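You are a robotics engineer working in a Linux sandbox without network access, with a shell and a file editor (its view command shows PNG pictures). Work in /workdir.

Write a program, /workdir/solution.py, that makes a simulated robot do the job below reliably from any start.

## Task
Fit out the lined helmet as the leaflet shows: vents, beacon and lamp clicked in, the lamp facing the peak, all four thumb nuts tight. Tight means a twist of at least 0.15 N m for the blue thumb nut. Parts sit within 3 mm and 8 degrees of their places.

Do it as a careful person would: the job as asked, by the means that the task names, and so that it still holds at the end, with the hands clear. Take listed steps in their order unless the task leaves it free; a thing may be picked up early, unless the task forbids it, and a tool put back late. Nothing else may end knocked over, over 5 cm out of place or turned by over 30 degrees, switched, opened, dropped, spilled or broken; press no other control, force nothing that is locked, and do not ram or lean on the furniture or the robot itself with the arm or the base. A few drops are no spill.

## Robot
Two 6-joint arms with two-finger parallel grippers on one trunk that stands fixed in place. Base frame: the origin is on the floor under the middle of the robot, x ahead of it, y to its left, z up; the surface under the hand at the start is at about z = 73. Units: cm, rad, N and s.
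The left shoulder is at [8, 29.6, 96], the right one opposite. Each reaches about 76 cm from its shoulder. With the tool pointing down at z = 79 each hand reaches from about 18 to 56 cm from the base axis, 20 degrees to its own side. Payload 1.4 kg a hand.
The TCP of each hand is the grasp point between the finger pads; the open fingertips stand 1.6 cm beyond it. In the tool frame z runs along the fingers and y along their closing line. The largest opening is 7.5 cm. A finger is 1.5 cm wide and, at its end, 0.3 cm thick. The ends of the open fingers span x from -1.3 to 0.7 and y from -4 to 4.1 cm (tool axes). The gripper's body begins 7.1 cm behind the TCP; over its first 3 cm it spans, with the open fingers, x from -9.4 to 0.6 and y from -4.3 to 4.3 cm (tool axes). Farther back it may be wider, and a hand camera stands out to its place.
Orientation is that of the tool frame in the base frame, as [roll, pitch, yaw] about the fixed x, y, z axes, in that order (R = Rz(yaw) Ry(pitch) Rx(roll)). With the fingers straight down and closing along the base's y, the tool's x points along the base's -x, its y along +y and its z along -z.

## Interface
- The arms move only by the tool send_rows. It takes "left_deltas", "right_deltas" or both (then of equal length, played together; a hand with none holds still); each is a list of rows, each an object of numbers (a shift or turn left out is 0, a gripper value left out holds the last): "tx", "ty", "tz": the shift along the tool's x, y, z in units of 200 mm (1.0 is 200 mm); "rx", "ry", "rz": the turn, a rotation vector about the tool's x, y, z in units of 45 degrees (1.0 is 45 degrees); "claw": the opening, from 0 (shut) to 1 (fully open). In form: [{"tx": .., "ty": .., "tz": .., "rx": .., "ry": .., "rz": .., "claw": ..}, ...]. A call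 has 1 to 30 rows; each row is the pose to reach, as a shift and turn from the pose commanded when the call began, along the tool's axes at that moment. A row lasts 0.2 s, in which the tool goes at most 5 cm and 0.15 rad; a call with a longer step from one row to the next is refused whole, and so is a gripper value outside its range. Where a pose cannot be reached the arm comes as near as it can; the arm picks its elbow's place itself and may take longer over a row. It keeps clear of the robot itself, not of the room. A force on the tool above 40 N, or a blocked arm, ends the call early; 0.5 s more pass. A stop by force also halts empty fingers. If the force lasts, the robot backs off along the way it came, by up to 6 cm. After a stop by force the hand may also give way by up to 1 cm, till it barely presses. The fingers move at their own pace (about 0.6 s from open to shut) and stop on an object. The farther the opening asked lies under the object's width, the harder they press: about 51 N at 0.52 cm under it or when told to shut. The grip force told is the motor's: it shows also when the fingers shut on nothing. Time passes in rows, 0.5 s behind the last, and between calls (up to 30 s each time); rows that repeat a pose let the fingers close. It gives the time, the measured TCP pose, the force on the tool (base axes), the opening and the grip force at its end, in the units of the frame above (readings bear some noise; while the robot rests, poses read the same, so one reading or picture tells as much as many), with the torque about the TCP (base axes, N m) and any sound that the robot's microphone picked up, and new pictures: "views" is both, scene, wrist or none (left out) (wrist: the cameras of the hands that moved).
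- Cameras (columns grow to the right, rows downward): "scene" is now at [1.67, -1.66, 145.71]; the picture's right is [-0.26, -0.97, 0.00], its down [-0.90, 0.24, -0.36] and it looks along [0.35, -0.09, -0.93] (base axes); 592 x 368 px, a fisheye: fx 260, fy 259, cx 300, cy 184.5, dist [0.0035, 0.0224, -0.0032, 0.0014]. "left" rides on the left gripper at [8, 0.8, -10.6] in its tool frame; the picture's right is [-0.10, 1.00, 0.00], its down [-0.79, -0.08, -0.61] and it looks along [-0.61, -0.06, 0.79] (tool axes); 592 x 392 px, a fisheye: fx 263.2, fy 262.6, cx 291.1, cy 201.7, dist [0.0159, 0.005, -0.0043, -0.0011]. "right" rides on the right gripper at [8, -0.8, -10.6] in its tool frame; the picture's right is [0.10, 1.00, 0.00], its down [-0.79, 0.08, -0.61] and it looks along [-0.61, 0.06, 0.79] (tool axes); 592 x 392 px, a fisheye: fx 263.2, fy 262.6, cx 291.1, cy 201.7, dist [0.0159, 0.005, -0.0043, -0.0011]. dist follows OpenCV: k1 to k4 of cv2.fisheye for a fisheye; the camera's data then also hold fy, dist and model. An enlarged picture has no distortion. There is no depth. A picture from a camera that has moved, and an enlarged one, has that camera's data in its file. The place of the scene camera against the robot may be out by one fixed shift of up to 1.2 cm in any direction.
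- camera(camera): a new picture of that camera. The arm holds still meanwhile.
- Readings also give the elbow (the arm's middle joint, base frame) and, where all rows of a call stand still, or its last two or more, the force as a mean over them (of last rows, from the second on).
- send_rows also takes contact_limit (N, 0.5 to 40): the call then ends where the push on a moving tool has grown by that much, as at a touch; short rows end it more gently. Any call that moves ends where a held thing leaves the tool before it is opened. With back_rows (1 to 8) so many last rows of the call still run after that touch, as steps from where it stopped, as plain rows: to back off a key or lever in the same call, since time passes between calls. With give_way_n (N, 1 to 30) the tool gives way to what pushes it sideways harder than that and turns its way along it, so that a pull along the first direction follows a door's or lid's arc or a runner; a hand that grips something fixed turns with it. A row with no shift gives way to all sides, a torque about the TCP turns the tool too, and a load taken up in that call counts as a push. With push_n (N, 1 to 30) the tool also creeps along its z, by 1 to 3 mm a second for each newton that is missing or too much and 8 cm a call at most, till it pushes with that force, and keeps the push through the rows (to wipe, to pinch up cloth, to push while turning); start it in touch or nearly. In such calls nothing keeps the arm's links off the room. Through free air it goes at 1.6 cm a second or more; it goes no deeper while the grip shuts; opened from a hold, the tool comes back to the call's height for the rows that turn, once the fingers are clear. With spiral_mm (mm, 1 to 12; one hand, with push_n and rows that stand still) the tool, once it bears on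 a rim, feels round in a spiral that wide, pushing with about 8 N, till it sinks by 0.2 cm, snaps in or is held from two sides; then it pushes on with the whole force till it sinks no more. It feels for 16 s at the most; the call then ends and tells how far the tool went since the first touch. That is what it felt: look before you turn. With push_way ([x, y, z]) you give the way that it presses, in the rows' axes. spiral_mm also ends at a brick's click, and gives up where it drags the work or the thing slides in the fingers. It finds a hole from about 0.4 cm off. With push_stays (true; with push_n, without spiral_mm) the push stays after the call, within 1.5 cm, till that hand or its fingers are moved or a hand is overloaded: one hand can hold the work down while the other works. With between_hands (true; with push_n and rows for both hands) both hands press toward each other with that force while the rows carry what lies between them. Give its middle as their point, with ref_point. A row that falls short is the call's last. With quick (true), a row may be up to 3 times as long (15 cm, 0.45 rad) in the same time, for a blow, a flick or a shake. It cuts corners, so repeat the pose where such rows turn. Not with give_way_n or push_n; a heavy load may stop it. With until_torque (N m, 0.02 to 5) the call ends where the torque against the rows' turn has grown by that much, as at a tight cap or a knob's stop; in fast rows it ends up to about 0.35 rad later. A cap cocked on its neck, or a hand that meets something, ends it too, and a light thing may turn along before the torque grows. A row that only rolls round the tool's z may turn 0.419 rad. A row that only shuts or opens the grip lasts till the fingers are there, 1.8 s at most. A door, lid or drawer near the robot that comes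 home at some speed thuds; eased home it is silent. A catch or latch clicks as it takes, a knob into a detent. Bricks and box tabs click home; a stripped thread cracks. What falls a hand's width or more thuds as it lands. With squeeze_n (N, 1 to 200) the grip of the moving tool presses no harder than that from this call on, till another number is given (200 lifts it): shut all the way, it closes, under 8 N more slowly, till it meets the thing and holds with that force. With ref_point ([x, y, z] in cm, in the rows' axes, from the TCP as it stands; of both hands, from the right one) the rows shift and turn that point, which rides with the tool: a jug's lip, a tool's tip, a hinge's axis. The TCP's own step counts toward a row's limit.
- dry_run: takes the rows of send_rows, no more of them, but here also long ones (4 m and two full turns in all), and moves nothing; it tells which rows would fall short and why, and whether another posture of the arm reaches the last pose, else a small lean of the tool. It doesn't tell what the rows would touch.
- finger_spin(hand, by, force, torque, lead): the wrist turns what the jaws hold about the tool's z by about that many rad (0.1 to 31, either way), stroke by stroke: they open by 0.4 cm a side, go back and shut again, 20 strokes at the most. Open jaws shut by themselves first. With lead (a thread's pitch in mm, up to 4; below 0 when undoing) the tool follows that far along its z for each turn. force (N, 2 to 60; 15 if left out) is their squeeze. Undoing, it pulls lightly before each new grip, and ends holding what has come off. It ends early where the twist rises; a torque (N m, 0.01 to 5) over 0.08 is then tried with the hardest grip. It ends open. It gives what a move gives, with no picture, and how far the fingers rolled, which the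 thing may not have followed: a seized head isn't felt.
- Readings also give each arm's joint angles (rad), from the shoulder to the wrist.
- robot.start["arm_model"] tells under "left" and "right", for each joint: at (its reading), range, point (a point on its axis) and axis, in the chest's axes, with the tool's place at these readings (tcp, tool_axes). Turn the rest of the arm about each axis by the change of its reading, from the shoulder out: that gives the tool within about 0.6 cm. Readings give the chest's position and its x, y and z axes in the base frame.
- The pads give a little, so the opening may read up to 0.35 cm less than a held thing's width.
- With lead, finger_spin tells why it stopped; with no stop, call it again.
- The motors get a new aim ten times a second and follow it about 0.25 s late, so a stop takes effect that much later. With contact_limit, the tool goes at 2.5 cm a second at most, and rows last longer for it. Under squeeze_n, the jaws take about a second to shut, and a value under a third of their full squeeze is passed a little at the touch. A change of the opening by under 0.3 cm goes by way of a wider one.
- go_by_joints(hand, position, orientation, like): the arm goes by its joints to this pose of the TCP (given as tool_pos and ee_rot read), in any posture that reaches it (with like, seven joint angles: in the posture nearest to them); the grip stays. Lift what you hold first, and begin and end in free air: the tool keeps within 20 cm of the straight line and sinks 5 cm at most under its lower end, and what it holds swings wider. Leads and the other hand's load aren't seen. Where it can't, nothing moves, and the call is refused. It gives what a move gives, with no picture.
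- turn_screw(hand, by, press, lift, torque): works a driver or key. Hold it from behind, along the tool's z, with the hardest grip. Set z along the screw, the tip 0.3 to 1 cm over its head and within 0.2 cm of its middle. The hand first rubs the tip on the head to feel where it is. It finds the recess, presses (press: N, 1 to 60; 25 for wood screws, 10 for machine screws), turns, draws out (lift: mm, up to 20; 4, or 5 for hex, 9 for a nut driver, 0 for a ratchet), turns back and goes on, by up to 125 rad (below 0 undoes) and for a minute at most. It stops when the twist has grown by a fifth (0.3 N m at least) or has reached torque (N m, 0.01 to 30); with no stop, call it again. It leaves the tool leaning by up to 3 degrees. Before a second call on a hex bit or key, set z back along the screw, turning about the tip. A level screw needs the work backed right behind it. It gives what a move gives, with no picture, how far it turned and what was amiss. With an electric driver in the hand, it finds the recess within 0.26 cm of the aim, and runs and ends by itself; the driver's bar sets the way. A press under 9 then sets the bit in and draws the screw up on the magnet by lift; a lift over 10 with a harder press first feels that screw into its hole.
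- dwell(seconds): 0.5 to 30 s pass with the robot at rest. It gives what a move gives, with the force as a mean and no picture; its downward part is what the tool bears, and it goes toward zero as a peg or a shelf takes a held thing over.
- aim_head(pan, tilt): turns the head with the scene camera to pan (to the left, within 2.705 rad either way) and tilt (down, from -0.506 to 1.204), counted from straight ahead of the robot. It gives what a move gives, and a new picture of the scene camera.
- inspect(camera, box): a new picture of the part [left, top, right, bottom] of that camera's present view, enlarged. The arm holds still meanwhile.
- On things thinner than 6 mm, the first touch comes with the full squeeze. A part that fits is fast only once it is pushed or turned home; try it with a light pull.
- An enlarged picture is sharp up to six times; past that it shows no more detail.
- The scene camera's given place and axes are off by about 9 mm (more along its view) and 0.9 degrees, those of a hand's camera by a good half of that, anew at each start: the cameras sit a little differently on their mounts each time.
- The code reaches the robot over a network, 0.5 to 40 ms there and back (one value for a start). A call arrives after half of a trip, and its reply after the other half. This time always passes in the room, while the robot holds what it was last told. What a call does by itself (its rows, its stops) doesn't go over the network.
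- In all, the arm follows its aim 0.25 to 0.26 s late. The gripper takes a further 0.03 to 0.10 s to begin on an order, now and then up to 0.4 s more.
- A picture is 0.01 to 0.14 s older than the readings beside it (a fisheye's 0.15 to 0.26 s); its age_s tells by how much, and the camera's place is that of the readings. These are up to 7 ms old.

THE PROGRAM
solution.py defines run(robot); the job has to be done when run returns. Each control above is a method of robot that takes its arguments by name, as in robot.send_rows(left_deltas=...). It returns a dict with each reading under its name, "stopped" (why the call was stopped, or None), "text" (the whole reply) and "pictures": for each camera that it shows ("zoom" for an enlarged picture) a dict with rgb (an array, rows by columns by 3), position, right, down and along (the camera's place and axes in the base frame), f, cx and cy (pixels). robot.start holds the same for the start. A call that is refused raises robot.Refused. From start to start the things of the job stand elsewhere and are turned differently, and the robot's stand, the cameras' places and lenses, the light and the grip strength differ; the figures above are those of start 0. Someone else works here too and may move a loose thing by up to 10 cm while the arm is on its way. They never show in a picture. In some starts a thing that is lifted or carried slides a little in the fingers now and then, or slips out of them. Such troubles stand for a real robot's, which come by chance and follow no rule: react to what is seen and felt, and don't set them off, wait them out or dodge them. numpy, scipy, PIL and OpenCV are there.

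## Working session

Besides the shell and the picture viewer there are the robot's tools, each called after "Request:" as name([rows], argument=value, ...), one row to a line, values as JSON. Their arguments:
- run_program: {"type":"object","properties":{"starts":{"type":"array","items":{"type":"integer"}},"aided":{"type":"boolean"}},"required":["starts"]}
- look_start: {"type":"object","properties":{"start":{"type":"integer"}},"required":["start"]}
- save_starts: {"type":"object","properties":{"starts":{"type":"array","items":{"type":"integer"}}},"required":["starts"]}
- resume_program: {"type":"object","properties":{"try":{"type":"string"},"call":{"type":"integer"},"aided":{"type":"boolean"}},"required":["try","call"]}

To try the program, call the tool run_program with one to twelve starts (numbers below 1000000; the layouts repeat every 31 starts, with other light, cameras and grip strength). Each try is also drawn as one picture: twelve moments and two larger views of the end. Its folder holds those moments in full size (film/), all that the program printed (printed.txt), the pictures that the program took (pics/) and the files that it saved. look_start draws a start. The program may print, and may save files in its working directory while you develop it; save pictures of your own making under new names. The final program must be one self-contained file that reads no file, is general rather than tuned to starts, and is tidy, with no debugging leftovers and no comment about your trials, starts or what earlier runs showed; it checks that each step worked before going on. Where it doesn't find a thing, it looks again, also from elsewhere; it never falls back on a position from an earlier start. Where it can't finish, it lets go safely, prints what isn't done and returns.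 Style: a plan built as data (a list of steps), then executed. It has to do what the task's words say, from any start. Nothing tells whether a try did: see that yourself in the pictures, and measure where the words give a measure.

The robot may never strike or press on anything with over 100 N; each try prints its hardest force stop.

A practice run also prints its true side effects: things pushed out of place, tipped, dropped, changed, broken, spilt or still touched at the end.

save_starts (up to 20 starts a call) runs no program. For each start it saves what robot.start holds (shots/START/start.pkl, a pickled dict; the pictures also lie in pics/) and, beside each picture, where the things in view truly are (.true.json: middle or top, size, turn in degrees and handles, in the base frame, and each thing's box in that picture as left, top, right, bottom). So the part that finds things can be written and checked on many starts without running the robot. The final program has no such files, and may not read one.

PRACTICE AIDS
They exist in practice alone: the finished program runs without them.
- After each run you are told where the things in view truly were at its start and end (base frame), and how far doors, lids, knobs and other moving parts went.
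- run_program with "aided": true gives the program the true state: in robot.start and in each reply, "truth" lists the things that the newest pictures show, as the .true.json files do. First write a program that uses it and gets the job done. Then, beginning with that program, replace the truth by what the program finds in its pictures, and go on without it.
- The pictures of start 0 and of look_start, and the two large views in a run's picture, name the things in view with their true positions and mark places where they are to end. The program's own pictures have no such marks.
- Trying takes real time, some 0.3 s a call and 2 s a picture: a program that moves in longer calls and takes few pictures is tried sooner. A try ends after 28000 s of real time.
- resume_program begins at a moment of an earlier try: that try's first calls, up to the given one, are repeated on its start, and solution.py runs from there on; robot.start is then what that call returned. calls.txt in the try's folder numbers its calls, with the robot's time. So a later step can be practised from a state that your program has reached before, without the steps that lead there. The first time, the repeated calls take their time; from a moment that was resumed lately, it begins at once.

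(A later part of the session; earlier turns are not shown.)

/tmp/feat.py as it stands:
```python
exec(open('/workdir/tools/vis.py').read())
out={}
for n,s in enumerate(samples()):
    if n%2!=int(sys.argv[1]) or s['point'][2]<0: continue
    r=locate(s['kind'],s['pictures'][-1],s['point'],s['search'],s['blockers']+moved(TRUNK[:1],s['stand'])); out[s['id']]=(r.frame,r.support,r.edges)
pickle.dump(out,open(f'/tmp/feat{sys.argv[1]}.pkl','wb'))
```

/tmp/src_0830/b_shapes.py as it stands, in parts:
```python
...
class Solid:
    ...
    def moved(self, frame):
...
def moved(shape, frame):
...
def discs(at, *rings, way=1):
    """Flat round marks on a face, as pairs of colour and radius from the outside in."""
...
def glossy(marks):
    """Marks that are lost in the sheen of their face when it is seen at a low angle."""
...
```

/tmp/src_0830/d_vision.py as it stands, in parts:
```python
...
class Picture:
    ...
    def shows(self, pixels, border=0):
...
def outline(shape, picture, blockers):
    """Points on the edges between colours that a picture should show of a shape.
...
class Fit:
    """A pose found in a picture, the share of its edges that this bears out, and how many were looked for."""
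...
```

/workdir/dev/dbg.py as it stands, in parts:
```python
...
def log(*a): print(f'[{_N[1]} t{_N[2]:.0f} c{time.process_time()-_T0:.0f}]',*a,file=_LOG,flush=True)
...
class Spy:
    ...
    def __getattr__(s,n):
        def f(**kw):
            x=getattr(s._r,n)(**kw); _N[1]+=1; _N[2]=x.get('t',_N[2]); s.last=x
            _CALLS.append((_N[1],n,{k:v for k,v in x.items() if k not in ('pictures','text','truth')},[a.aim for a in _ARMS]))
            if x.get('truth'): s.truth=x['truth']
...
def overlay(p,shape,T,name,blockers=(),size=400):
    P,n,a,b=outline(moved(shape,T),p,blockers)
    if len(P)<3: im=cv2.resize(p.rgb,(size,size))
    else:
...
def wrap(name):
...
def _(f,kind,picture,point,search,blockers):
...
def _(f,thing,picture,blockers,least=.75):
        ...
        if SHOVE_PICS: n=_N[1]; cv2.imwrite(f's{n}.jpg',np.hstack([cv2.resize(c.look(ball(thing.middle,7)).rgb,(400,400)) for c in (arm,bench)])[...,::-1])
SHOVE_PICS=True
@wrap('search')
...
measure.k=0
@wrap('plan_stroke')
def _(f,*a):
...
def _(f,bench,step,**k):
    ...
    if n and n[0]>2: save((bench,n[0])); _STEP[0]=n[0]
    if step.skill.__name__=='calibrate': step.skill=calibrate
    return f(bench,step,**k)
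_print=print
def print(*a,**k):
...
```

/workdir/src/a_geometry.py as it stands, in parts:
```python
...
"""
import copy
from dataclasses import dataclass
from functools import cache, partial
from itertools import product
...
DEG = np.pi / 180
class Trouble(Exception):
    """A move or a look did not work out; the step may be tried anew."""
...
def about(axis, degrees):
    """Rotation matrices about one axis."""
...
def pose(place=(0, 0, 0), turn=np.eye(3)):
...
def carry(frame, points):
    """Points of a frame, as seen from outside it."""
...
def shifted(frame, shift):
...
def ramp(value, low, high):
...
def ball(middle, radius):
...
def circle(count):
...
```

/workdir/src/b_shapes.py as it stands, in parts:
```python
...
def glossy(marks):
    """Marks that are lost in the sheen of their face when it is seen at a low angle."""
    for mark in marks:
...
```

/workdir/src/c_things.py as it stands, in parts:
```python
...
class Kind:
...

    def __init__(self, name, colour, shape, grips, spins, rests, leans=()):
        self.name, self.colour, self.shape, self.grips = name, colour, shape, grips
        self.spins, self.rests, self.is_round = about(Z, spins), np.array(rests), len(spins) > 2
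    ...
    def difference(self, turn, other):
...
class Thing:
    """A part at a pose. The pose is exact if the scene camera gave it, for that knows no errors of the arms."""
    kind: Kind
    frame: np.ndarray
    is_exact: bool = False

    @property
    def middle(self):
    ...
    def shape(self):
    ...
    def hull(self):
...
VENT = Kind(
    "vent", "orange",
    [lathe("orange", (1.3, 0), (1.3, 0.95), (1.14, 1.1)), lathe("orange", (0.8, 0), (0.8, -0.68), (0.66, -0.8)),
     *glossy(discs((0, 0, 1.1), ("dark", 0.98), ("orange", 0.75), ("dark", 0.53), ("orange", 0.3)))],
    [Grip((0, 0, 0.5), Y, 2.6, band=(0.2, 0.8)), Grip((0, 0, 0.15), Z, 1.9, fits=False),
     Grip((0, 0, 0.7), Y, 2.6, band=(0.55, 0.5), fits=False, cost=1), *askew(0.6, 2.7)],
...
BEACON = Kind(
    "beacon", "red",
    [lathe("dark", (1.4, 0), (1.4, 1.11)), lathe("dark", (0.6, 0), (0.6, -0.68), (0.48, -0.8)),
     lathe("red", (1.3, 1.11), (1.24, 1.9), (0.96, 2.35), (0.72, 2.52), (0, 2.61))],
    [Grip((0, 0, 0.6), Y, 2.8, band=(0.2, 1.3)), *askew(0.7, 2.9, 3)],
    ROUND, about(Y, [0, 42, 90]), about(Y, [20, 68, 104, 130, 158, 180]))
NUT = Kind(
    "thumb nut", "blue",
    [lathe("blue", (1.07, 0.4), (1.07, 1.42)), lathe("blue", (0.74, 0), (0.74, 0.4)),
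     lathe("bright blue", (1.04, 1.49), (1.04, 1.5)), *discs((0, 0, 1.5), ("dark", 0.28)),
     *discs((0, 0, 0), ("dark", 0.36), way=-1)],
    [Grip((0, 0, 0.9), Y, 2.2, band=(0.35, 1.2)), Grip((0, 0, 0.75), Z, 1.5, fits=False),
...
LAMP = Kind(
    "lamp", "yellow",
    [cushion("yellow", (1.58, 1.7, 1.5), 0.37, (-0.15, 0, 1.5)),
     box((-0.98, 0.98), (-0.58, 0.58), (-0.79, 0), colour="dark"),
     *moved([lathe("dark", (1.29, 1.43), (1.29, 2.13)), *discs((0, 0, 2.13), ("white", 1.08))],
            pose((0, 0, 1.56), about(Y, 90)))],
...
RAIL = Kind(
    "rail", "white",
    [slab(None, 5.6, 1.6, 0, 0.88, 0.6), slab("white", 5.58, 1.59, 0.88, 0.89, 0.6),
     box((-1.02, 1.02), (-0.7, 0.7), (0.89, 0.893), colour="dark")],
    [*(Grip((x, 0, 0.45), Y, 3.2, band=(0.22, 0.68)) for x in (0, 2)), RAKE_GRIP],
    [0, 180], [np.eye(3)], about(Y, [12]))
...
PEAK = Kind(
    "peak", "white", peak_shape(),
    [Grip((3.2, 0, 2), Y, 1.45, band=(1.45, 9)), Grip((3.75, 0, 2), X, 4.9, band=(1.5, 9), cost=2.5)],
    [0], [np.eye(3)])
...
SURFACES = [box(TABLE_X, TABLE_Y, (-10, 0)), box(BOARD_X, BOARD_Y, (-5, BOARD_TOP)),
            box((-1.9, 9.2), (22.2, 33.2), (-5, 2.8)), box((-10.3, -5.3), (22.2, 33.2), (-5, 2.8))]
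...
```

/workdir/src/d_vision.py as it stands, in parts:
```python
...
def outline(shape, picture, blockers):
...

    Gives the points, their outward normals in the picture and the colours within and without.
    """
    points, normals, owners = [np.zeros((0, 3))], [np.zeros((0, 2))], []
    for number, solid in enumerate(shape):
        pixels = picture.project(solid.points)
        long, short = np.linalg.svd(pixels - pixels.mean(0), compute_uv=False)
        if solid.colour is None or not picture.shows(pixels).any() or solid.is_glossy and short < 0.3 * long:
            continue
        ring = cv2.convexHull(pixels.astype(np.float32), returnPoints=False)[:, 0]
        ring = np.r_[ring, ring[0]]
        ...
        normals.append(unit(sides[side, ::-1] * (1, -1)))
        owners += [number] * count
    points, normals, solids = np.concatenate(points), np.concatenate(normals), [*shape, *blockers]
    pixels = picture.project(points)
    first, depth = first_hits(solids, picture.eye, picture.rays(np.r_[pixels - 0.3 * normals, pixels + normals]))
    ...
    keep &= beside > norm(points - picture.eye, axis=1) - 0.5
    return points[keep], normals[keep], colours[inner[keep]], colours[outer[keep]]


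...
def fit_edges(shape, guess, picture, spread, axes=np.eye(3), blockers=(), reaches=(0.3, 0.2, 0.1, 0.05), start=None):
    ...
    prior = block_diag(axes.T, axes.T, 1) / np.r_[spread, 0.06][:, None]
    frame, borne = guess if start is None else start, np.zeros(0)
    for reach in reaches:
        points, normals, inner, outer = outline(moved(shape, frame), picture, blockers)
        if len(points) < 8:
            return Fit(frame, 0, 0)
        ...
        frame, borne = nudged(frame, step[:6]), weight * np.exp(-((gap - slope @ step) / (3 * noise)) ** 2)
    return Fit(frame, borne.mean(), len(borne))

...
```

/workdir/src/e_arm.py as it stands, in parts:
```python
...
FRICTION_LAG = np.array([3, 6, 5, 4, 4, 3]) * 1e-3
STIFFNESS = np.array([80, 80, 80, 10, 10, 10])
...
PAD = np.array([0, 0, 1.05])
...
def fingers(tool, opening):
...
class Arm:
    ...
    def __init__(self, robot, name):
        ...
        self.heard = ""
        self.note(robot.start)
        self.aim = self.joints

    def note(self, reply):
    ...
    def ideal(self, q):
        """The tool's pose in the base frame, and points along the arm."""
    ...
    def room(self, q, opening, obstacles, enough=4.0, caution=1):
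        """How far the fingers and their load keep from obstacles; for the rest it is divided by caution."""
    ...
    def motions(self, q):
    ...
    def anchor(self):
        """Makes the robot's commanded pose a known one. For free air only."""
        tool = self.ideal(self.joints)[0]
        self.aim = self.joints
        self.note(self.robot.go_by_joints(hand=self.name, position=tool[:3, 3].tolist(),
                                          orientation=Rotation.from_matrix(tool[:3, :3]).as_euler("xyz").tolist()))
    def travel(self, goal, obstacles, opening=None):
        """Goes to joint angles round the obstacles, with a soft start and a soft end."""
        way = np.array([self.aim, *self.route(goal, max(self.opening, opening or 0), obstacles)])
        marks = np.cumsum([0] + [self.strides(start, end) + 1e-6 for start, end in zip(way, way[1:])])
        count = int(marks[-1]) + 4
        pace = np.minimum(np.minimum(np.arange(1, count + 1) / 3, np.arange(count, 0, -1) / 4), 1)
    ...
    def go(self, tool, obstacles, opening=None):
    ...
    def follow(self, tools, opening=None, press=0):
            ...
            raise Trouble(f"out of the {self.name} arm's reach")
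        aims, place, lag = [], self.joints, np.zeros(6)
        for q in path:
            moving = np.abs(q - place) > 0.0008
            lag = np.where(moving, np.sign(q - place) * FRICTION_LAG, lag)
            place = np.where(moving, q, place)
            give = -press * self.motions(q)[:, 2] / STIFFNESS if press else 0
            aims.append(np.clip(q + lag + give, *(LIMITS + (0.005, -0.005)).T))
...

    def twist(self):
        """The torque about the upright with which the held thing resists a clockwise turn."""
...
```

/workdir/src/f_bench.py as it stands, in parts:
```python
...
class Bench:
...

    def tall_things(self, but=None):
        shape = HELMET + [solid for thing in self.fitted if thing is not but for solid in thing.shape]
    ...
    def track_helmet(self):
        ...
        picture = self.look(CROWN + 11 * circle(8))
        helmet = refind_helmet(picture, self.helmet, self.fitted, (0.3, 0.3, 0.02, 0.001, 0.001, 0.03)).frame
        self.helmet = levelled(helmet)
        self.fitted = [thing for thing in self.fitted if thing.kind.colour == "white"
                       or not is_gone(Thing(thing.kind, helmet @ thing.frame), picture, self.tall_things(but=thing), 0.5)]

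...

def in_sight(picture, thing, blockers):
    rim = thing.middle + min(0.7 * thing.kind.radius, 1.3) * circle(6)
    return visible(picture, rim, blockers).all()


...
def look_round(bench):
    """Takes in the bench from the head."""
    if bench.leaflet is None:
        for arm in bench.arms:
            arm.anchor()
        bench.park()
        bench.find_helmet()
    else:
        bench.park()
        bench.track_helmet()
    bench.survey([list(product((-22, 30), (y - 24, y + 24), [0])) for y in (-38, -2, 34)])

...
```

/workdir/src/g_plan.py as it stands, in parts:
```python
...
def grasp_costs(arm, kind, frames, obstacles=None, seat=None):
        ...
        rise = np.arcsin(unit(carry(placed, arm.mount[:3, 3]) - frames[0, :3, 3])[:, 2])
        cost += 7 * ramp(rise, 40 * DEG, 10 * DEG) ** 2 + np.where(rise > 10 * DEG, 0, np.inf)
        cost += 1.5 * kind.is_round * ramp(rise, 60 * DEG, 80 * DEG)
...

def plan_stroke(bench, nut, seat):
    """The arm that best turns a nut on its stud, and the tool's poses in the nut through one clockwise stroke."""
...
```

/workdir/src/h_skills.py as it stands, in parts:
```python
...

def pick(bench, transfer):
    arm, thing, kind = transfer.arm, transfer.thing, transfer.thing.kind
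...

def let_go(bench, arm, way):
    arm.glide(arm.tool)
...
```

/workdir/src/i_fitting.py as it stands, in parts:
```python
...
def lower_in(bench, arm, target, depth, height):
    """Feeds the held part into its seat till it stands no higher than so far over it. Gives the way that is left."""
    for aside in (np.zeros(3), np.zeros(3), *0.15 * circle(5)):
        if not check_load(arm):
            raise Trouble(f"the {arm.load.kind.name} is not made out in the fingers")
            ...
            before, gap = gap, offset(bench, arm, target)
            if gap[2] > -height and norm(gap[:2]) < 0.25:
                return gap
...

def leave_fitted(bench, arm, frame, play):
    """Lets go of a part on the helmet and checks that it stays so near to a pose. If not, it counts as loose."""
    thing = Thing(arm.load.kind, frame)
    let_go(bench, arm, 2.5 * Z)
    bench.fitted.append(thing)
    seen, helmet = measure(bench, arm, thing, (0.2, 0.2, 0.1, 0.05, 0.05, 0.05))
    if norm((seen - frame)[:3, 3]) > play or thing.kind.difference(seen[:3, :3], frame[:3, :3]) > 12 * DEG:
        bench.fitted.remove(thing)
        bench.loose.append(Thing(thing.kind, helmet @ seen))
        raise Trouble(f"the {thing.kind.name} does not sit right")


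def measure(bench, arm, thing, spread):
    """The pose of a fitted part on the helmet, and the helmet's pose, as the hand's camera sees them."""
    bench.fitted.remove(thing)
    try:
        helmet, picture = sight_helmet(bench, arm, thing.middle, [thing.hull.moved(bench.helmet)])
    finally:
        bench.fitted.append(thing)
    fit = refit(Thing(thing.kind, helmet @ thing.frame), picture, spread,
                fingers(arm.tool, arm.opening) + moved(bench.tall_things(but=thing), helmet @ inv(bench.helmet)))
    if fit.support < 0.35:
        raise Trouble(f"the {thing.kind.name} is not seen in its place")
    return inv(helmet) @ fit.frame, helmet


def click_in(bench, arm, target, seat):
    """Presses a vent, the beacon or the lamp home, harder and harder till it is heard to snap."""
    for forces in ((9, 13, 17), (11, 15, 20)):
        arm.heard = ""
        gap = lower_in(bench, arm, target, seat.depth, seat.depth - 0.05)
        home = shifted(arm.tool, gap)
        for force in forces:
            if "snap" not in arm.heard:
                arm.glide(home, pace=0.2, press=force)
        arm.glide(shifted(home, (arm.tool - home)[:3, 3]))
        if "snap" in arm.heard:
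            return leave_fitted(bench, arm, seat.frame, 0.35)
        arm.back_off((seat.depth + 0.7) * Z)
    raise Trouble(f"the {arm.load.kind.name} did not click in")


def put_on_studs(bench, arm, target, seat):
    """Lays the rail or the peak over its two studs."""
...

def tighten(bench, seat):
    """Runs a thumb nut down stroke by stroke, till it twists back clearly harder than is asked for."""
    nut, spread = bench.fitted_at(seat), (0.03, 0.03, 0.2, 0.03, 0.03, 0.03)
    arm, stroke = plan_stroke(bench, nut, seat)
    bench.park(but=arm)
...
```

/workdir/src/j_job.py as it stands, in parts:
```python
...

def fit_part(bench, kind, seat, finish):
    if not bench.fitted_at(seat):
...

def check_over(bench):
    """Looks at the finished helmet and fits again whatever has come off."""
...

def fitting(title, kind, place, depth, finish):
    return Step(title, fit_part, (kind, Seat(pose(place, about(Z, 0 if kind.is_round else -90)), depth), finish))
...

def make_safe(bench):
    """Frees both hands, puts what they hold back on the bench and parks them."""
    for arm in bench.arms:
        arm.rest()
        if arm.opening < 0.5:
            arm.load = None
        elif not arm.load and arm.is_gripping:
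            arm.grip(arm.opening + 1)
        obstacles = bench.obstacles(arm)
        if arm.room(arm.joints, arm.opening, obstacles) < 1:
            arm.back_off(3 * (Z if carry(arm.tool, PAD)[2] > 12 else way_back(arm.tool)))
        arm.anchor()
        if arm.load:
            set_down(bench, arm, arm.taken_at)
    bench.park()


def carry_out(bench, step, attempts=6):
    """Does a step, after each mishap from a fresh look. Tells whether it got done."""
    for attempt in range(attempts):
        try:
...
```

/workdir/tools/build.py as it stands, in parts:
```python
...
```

```bash
cd /workdir; cat > /tmp/e1.py <<'E'
import sys; sys.path.insert(0,'tools')
from ed import sub
sub('a',("import copy\n","import copy\nfrom contextlib import contextmanager, suppress\n"))
sub('b',('"""Marks that are lost in','"""Marks that may be lost in'))
sub('c',
("""     *glossy(discs((0, 0, 1.1), ("dark", 0.98),""","""     *glossy(discs((0, 0, 1.1), (None, 1.15), ("dark", 0.98),"""),
("Y, 2.6, band=(0.2, 0.8))","Y, 2.6, band=(0.3, 0.8))"),
("def __init__(self, name, colour, shape, grips, spins, rests, leans=()):\n        self.name, self.colour, self.shape, self.grips = name, colour, shape, grips",
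 "def __init__(self, name, colour, weight, shape, grips, spins, rests, leans=()):\n        self.name, self.colour, self.weight, self.shape, self.grips = name, colour, weight, shape, grips"),
('"vent", "orange",','"vent", "orange", 0.1,'),('"beacon", "red",','"beacon", "red", 0.15,'),('"thumb nut", "blue",','"thumb nut", "blue", 0.1,'),
('"lamp", "yellow",','"lamp", "yellow", 0.4,'),('"rail", "white",','"rail", "white", 0.55,'),('"peak", "white",','"peak", "white", 0.4,'),
('''    """A part at a pose. The pose is exact if the scene camera gave it, for that knows no errors of the arms."""''',
'''    """A part at a pose. The pose is exact if the scene camera gave it, for that knows no errors of the arms.

    A part on the helmet is fast once it has snapped in or is screwed tight.
    """'''),
("    is_exact: bool = False\n","    is_exact: bool = False\n    is_fast: bool = False\n"))
sub('d',
("""    Gives the points, their outward normals in the picture and the colours within and without.""","""    Gives the points, their outward normals in the picture, the colours within and without, and which may be faint."""),
("points, normals, owners = [np.zeros((0, 3))], [np.zeros((0, 2))], []","points, normals, owners, faint = [np.zeros((0, 3))], [np.zeros((0, 2))], [], []"),
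("""        long, short = np.linalg.svd(pixels - pixels.mean(0), compute_uv=False)
        if solid.colour is None or not picture.shows(pixels).any() or solid.is_glossy and short < 0.3 * long:
            continue
""","""        if solid.colour is None or not picture.shows(pixels).any():
            continue
        long, short = np.linalg.svd(pixels - pixels.mean(0), compute_uv=False)
"""),
("        owners += [number] * count\n","        owners += [number] * count\n        faint += [solid.is_glossy and short < 0.3 * long] * count\n"),
("colours[inner[keep]], colours[outer[keep]]\n","colours[inner[keep]], colours[outer[keep]], np.array(faint, bool)[keep]\n"),
("points, normals, inner, outer = outline(moved(shape, frame), picture, blockers)\n        if len(points) < 8:","points, normals, inner, outer, faint = outline(moved(shape, frame), picture, blockers)\n        if (~faint).sum() < 8:"),
("    frame, borne = guess if start is None else start, np.zeros(0)\n","    frame = guess if start is None else start\n"),
("return Fit(frame, borne.mean(), len(borne))","return Fit(frame, max(borne.mean(), borne[~faint].mean()), len(borne))"))
sub('e',
("give = -press * self.motions(q)[:, 2] / STIFFNESS if press else 0","give = -press * self.motions(q)[:, 2] / STIFFNESS"),
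("        aims, place, lag = [], self.joints, np.zeros(6)\n","        aims, place, lag = [], self.joints, np.zeros(6)\n        press -= self.load.kind.weight if self.load else 0\n"),
("""                self.aim = self.joints
                raise""","""                self.aim, self.is_anchored = self.joints, False
                raise"""),
("""        tool = self.ideal(self.joints)[0]
        self.aim = self.joints
""","""        tool = self.ideal(self.joints)[0]
        self.aim, self.is_anchored = self.joints, True
"""),
("""        self.note(robot.start)
        self.aim = self.joints
""","""        self.note(robot.start)
        self.aim, self.is_anchored = self.joints, False
"""),
('''a soft start and a soft end."""
''','''a soft start and a soft end."""
        if not self.is_anchored:
            self.anchor()
'''))
sub('f',
("""    if bench.leaflet is None:
        for arm in bench.arms:
            arm.anchor()
        bench.park()
        bench.find_helmet()
    else:
        bench.park()
        bench.track_helmet()
""","""    bench.park()
    if bench.leaflet is None:
        bench.find_helmet()
    else:
        bench.track_helmet()
"""),
("""        helmet = refind_helmet(picture, self.helmet, self.fitted, (0.3, 0.3, 0.02, 0.001, 0.001, 0.03)).frame
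        self.helmet = levelled(helmet)
""","""        fit = refind_helmet(picture, self.helmet, self.fitted, (0.3, 0.3, 0.02, 0.001, 0.001, 0.03))
        if fit.support < 0.3:
            raise Trouble("the helmet is not seen in its place")
        self.helmet = levelled(fit.frame)
"""),
("is_gone(Thing(thing.kind, helmet @ thing.frame), picture, self.tall_things(but=thing), 0.5)","is_gone(Thing(thing.kind, fit.frame @ thing.frame), picture, self.tall_things(thing), 0.5)"),
("    def tall_things(",'''    @contextmanager
    def without(self, thing):
        """Leaves a fitted part out of account for a while."""
        self.fitted.remove(thing)
        try:
            yield
        finally:
            self.fitted.append(thing)

    def tall_things('''),
("""def in_sight(picture, thing, blockers):
    rim = thing.middle + min(0.7 * thing.kind.radius, 1.3) * circle(6)
    return visible(picture, rim, blockers).all()
""","""def in_sight(picture, thing, blockers):
    rim = thing.middle + min(0.7 * thing.kind.radius, 1.3) * circle(6)
    return visible(picture, np.r_[rim, rim + Z], blockers).all()
"""))
sub('g',
("def plan_stroke(",'''def plan_hold(bench, thing, seat):
    """The best hold on a part that stands in its seat, a little higher than to pick it up."""
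    (tools, grips), costs = grasps(thing.kind), grasp_table(bench, thing, bench.helmet @ seat.frame[None], seat)
    arm, grasp, spin = np.unravel_index(costs.argmin(), (2, *tools.shape[:2]))
    if np.isinf(costs.min()):
        raise Trouble(f"no hand can press the {thing.kind.name}")
    return bench.arms[arm], shifted(tools[grasp, spin], 0.2 * Z), grips[grasp].width


def plan_stroke('''),
("cost += 7 * ramp(rise, 40 * DEG, 10 * DEG) ** 2 +","cost += 10 * ramp(rise, 40 * DEG, 10 * DEG) ** 2 +"))
sub('h',
(("def pick(","def let_go("),'''def take_hold(bench, arm, thing, grasp, width):
    """Steers the fingers round a part by sight and shuts them. Gives the part's pose in the tool."""
    kind, tool = thing.kind, thing.frame @ grasp
    opening = widest(arm, tool, width, bench.obstacles(arm))
    arm.glide(shifted(tool, 1.8 * way_back(tool)), opening=opening)
    for stage in range(4):
        picture = arm.look(ball(thing.middle, kind.radius + 0.5))
        blockers = bench.screens(arm) + bench.others(thing) + SURFACES[1:]
        fit = refit(thing, picture, (0.3, 0.3, 0.1, 0.03, 0.03, 0.05), blockers)
        is_hidden = fit.edges < 20
        if fit.support < 0.4 and not is_hidden:
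            raise Trouble(f"the {kind.name} has moved")
        frame = thing.frame if is_hidden else settled(thing, fit.frame)
        tool, thing.frame = frame @ grasp, grounded(kind, frame, picture.eye)
        gap = carry(tool, PAD) - carry(arm.tool, PAD)
        if stage == 0:
            arm.glide(shifted(tool, 0.05 * Z), pace=0.4)
        elif norm(gap) > 0.17 and stage < 3:
            arm.inch(carry(arm.tool, PAD), gap, [1, 3, 4])
        else:
            break
    arm.grip(0, squeeze=12)
    arm.grip(0)
    if abs(arm.opening + 0.15 - width) > 0.4:
        arm.grip(opening)
        raise Trouble(f"the fingers missed the {kind.name}")
    return shifted(inv(grasp), gap @ arm.tool[:3, :3] * (1, 0, 1))


def pick(bench, transfer):
    arm, thing = transfer.arm, transfer.thing
    bench.loose.remove(thing)
    arm.load = Thing(thing.kind, take_hold(bench, arm, thing, transfer.grasp, transfer.width))
    arm.taken_at = thing.frame @ transfer.grasp
    arm.back_off(4 * way_back(arm.tool))
    check_load(arm)


'''))
sub('i',
(("def leave_fitted(","def put_on_studs("),'''def leave_fitted(bench, arm, frame, play):
    """Lets go of a part on the helmet and checks that it stays so near to a pose. If not, it counts as loose."""
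    thing = Thing(arm.load.kind, frame)
    let_go(bench, arm, 2.5 * Z)
    bench.fitted.append(thing)
    seen, helmet = measure(bench, arm, thing)
    if norm((seen - frame)[:3, 3]) > play or thing.kind.difference(seen[:3, :3], frame[:3, :3]) > 12 * DEG:
        bench.fitted.remove(thing)
        bench.loose.append(Thing(thing.kind, helmet @ seen))
        raise Trouble(f"the {thing.kind.name} does not sit right")


def measure(bench, arm, thing, spread=(0.2, 0.2, 0.1, 0.05, 0.05, 0.05)):
    """The pose of a fitted part on the helmet, and the helmet's pose, as the hand's camera sees them."""
    with bench.without(thing):
        helmet, picture = sight_helmet(bench, arm, thing.middle, [thing.hull.moved(bench.helmet)])
        blockers = fingers(arm.tool, arm.opening) + moved(bench.tall_things(), helmet @ inv(bench.helmet))
    fit = refit(Thing(thing.kind, helmet @ thing.frame), picture, spread, blockers)
    if fit.support < 0.35:
        raise Trouble(f"the {thing.kind.name} is not seen in its place")
    return inv(helmet) @ fit.frame, helmet


def bear_down(arm, way, forces):
    """Presses the held part the rest of its way, harder and harder till it snaps or the fingers meet the helmet."""
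    home = shifted(arm.tool, way)
    with suppress(Trouble):
        for force in forces:
            if "snap" not in arm.heard:
                arm.glide(home, pace=0.2, press=force)
        arm.glide(shifted(home, (arm.tool - home)[:3, 3]))


def plug_in(bench, arm, target, seat):
    """Presses a vent, the beacon or the lamp into its socket. It is never pulled back, for the helmet would follow."""
    arm.heard = ""
    try:
        bear_down(arm, lower_in(bench, arm, target, seat.depth, seat.depth - 0.05), (9, 13, 17))
    except Trouble:
        if "snap" not in arm.heard:
            raise
    if "snap" not in arm.heard:
        return leave_fitted(bench, arm, shifted(seat.frame, 0.4 * Z), 0.55)
    bench.fitted.append(Thing(arm.load.kind, seat.frame, is_fast=True))
    with bench.without(bench.fitted[-1]):
        let_go(bench, arm, 2.5 * Z)


def press_home(bench, thing, seat):
    """Takes a part that has not snapped in anew and presses it harder."""
    arm, grasp, width = plan_hold(bench, thing, seat)
    bench.park(but=arm)
    arm.go(shifted(bench.helmet @ seat.frame @ grasp, 2 * Z), bench.obstacles(arm), width + 1)
    arm.heard = ""
    for force in (12, 15, 18):
        seen, helmet = measure(bench, arm, thing)
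        with bench.without(thing):
            take_hold(bench, arm, Thing(thing.kind, helmet @ pose(seen[:3, 3], seat.frame[:3, :3])), grasp, width)
            bear_down(arm, (seat.frame - seen)[:3, 3], (force, force + 4))
            let_go(bench, arm, 2 * Z)
        if "snap" in arm.heard:
            return
    if measure(bench, arm, thing)[0][2, 3] > seat.frame[2, 3] + 0.15:
        raise Trouble(f"the {thing.kind.name} does not click in")


'''),
("""def tighten(bench, seat):""","""def tighten(bench, nut, seat):"""),
("    nut, spread = bench.fitted_at(seat), (0.03, 0.03, 0.2, 0.03, 0.03, 0.03)\n","    spread = (0.03, 0.03, 0.2, 0.03, 0.03, 0.03)\n"),
("""            if gap[2] > -height and norm(gap[:2]) < 0.25:""","""            if gap[2] > -height and norm(gap[:2]) < 0.25 or "snap" in arm.heard:"""),
('''    arm.heard = ""
    try:
        bear''','''    try:
        bear'''),
('''Gives the way that is left."""
''','''Gives the way that is left."""
    arm.heard = ""
'''))
sub('j',
(("def fit_part(","def check_over("),'''def fit_part(bench, kind, seat, put, fasten):
    """Puts a part in its seat unless one is there already, and makes it fast."""
    if not bench.fitted_at(seat):
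        transfer = fetch(bench, kind, partial(plan_seating, bench, seat=seat))
        arm, over = transfer.arm, shifted(bench.helmet @ transfer.target, (seat.depth + 1.1) * Z)
        arm.go(over @ inv(arm.load.frame), bench.obstacles(arm))
        put(bench, arm, transfer.target, seat)
    thing = bench.fitted_at(seat)
    if fasten and not thing.is_fast:
        fasten(bench, thing, seat)
        thing.frame, thing.is_fast = seat.frame, True


'''),
(("def fitting(","def make_safe("),'''def fitting(title, kind, place, depth, put, fasten=None):
    seat = Seat(pose(place, about(Z, 0 if kind.is_round else -90)), depth)
    return Step(title, fit_part, (kind, seat, put, fasten))


PLAN = [
    Step("find the helmet and the parts", look_round, ()),
    Step("learn where the left hand truly is", calibrate, ("left",)),
    Step("learn where the right hand truly is", calibrate, ("right",)),
    Step("bring every part within reach", gather, ()),
    fitting("click in the far front vent", VENT, (5.2, -2.8, 14.24), 0.78, plug_in, press_home),
    fitting("click in the far rear vent", VENT, (5.2, 3.2, 14.24), 0.78, plug_in, press_home),
    fitting("click in the near front vent", VENT, (-5.2, -2.8, 14.24), 0.78, plug_in, press_home),
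    fitting("click in the near rear vent", VENT, (-5.2, 3.2, 14.24), 0.78, plug_in, press_home),
    fitting("click in the beacon", BEACON, (0, 9.4, 14.24), 0.78, plug_in, press_home),
    fitting("lay the rail on its studs", RAIL, (0, 0, 14.8), 1.8, put_on_studs),
    fitting("screw the rail's rear thumb nut tight", NUT, (0, 4.2, 15.7), 0.9, start_nut, tighten),
    fitting("screw the rail's front thumb nut tight", NUT, (0, -4.2, 15.7), 0.9, start_nut, tighten),
    fitting("lay the peak on its studs", PEAK, (0, -9, 13), 2.1, put_on_studs),
    fitting("screw the peak's far thumb nut tight", NUT, (3.8, -9, 14.2), 0.9, start_nut, tighten),
    fitting("screw the peak's near thumb nut tight", NUT, (-3.8, -9, 14.2), 0.9, start_nut, tighten),
    fitting("click in the lamp, facing the peak", LAMP, (0, 0, 15.78), 0.72, plug_in, press_home),
    Step("check that every part is in its place", check_over, ()),
]


'''),
(("def make_safe(","def carry_out("),'''def make_safe(bench):
    """Frees both hands, puts what they hold back on the bench and parks them. A part that is stuck is left."""
    for arm in bench.arms:
        arm.rest()
        if arm.opening < 0.5:
            arm.load = None
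        elif not arm.load and arm.is_gripping:
            arm.grip(arm.opening + 1)
        if arm.room(arm.joints, arm.opening, bench.obstacles(arm)) < 1:
            way = 3 * (Z if carry(arm.tool, PAD)[2] > 12 else way_back(arm.tool))
            arm.back_off(way)
            if arm.load and arm.is_held_back():
                let_go(bench, arm, way)
        if arm.load:
            set_down(bench, arm, arm.taken_at)
    bench.park()


'''))
sub('e',
("    def twist(self):",'''    def is_held_back(self):
        return (np.abs(self.aim - self.joints) > 4 * FRICTION_LAG)[:3].any()

    def twist(self):'''))
sub('dev/dbg.py',("P,n,a,b=outline","P,n,a,b,_f=outline"),("SHOVE_PICS=True","SHOVE_PICS=False"),
("    if step.skill.__name__=='calibrate': step.skill=calibrate\n","    if step.skill.__name__=='calibrate': step.skill=calibrate\n    if step.skill is fit_part and step.details[0] is NUT: step.details=(*step.details[:3],tighten)\n"),
("@wrap('plan_stroke')","@wrap('plan_hold')\ndef _(f,*a):\n    log('REPRESS'); return f(*a)\n@wrap('plan_stroke')"),
("[a.aim for a in _ARMS]))","[a.aim for a in _ARMS],[a.load and a.load.kind.name for a in _ARMS]))"))
E
python3 /tmp/e1.py; python3 tools/build.py dbg; python3 tools/lint.py; grep -n "outline(" tools/*.py /tmp/feat.py /tmp/show.py | head; cat tools/vis.py | head -40
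```

```text
2319 lines
7 long lines
tools/carve.py:22:        P,n,i,o=outline([dome(v)]+HELMET[1:4],p,PEGS); u=p.project(P); s=p.scale(P.mean(0)); g,w=find_edges(p,u,n,i,o,.6*s,.7); O.append(((u+n*g[:,None])[w>.9],n[w>.9],s))
tools/dims.py:31:    P,n,a,b=outline(moved(shape,T),p,blockers); u=p.project(P); c=(u.min(0)+u.max(0))/2; k=size/(np.ptp(u,axis=0).max()*1.15)
tools/dims.py:41:            P,n,a,b=outline(sh,pc,()); u=pc.project(P); s=pc.scale(P.mean(0)); g,w=find_edges(pc,u,n,a,b,max(3,s*(.2,.12,.07)[min(it,2)]*(3 if make is peak and it<3 else 1)),max(.5,.012*s))
tools/vis.py:18:    for x in (p.project(outline(moved(shape,T),p,blockers)[0])-c)*k+size/2: cv2.circle(im,tuple(int(v) for v in (x*8).round()),7,(0,255,0),-1,cv2.LINE_AA,3)
exec(open('/workdir/tools/off.py').read())
cv2.setNumThreads(1)
NAMES={'vent':'vent plug','beacon':'red beacon','thumb nut':'blue thumb nut','lamp':'helmet lamp','rail':'lamp rail','peak':'helmet peak'}
def samples(pat='020_*'):
    for f in sorted(glob.glob(f'/workdir/runs/{pat}/samples.pkl')):
        S,tiles=restore(f)
        for i,s in enumerate(S):
            s['id']=f"{f.split('start')[1].split('/')[0]}.{i}"; k=s['kind']
            T=[t for t in (s['truth'] or []) if t['name']==NAMES[k.name] and norm(carry(s['stand'],t['centre'])[:2]-s['point'][:2])<max(2.5,.8*k.radius)]
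            s['t']=T[0] if T else None; yield s
def wrong(s,F):
    t,k=s['t'],s['kind']; e=abs(angle(F[:3,2],Z)/DEG-t['tilt'])
    if not k.is_round and t['tilt']<30: m=180 if k is RAIL else 360; e=max(e,abs((np.arctan2(F[1,0],F[0,0])/DEG-t['yaw']+m/2)%m-m/2))
    return e
def crop(p,shape,T,txt,blockers=(),size=200):
    c=p.project(carry(T,np.concatenate([s.points for s in shape]))); k=size/(np.ptp(c,axis=0).max()*1.4+20); c=(c.min(0)+c.max(0))/2
    im=cv2.warpAffine(p.rgb,np.c_[np.eye(2)*k,size/2-k*c],(size,size),flags=cv2.INTER_CUBIC)
    for x in (p.project(outline(moved(shape,T),p,blockers)[0])-c)*k+size/2: cv2.circle(im,tuple(int(v) for v in (x*8).round()),7,(0,255,0),-1,cv2.LINE_AA,3)
    cv2.putText(im,txt,(2,12),0,.42,(255,0,255),1); return im
```

```bash
cd /workdir && ls && wc -l src/*.py && ls runs | tail -8
```

```text
dev
old
pics
runs
shots
solution.py
src
start0
tmp
tools
    98 src/a_geometry.py
    92 src/b_shapes.py
    93 src/base0.py
   189 src/c_things.py
   227 src/d_vision.py
   312 src/e_arm.py
   334 src/f_bench.py
   316 src/g_plan.py
   261 src/h_skills.py
   177 src/i_fitting.py
   151 src/j_job.py
  2250 total
021_start76
022_start13
023_start102
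023_start106
023_start107
023_start94
023_start95
023_start96
```

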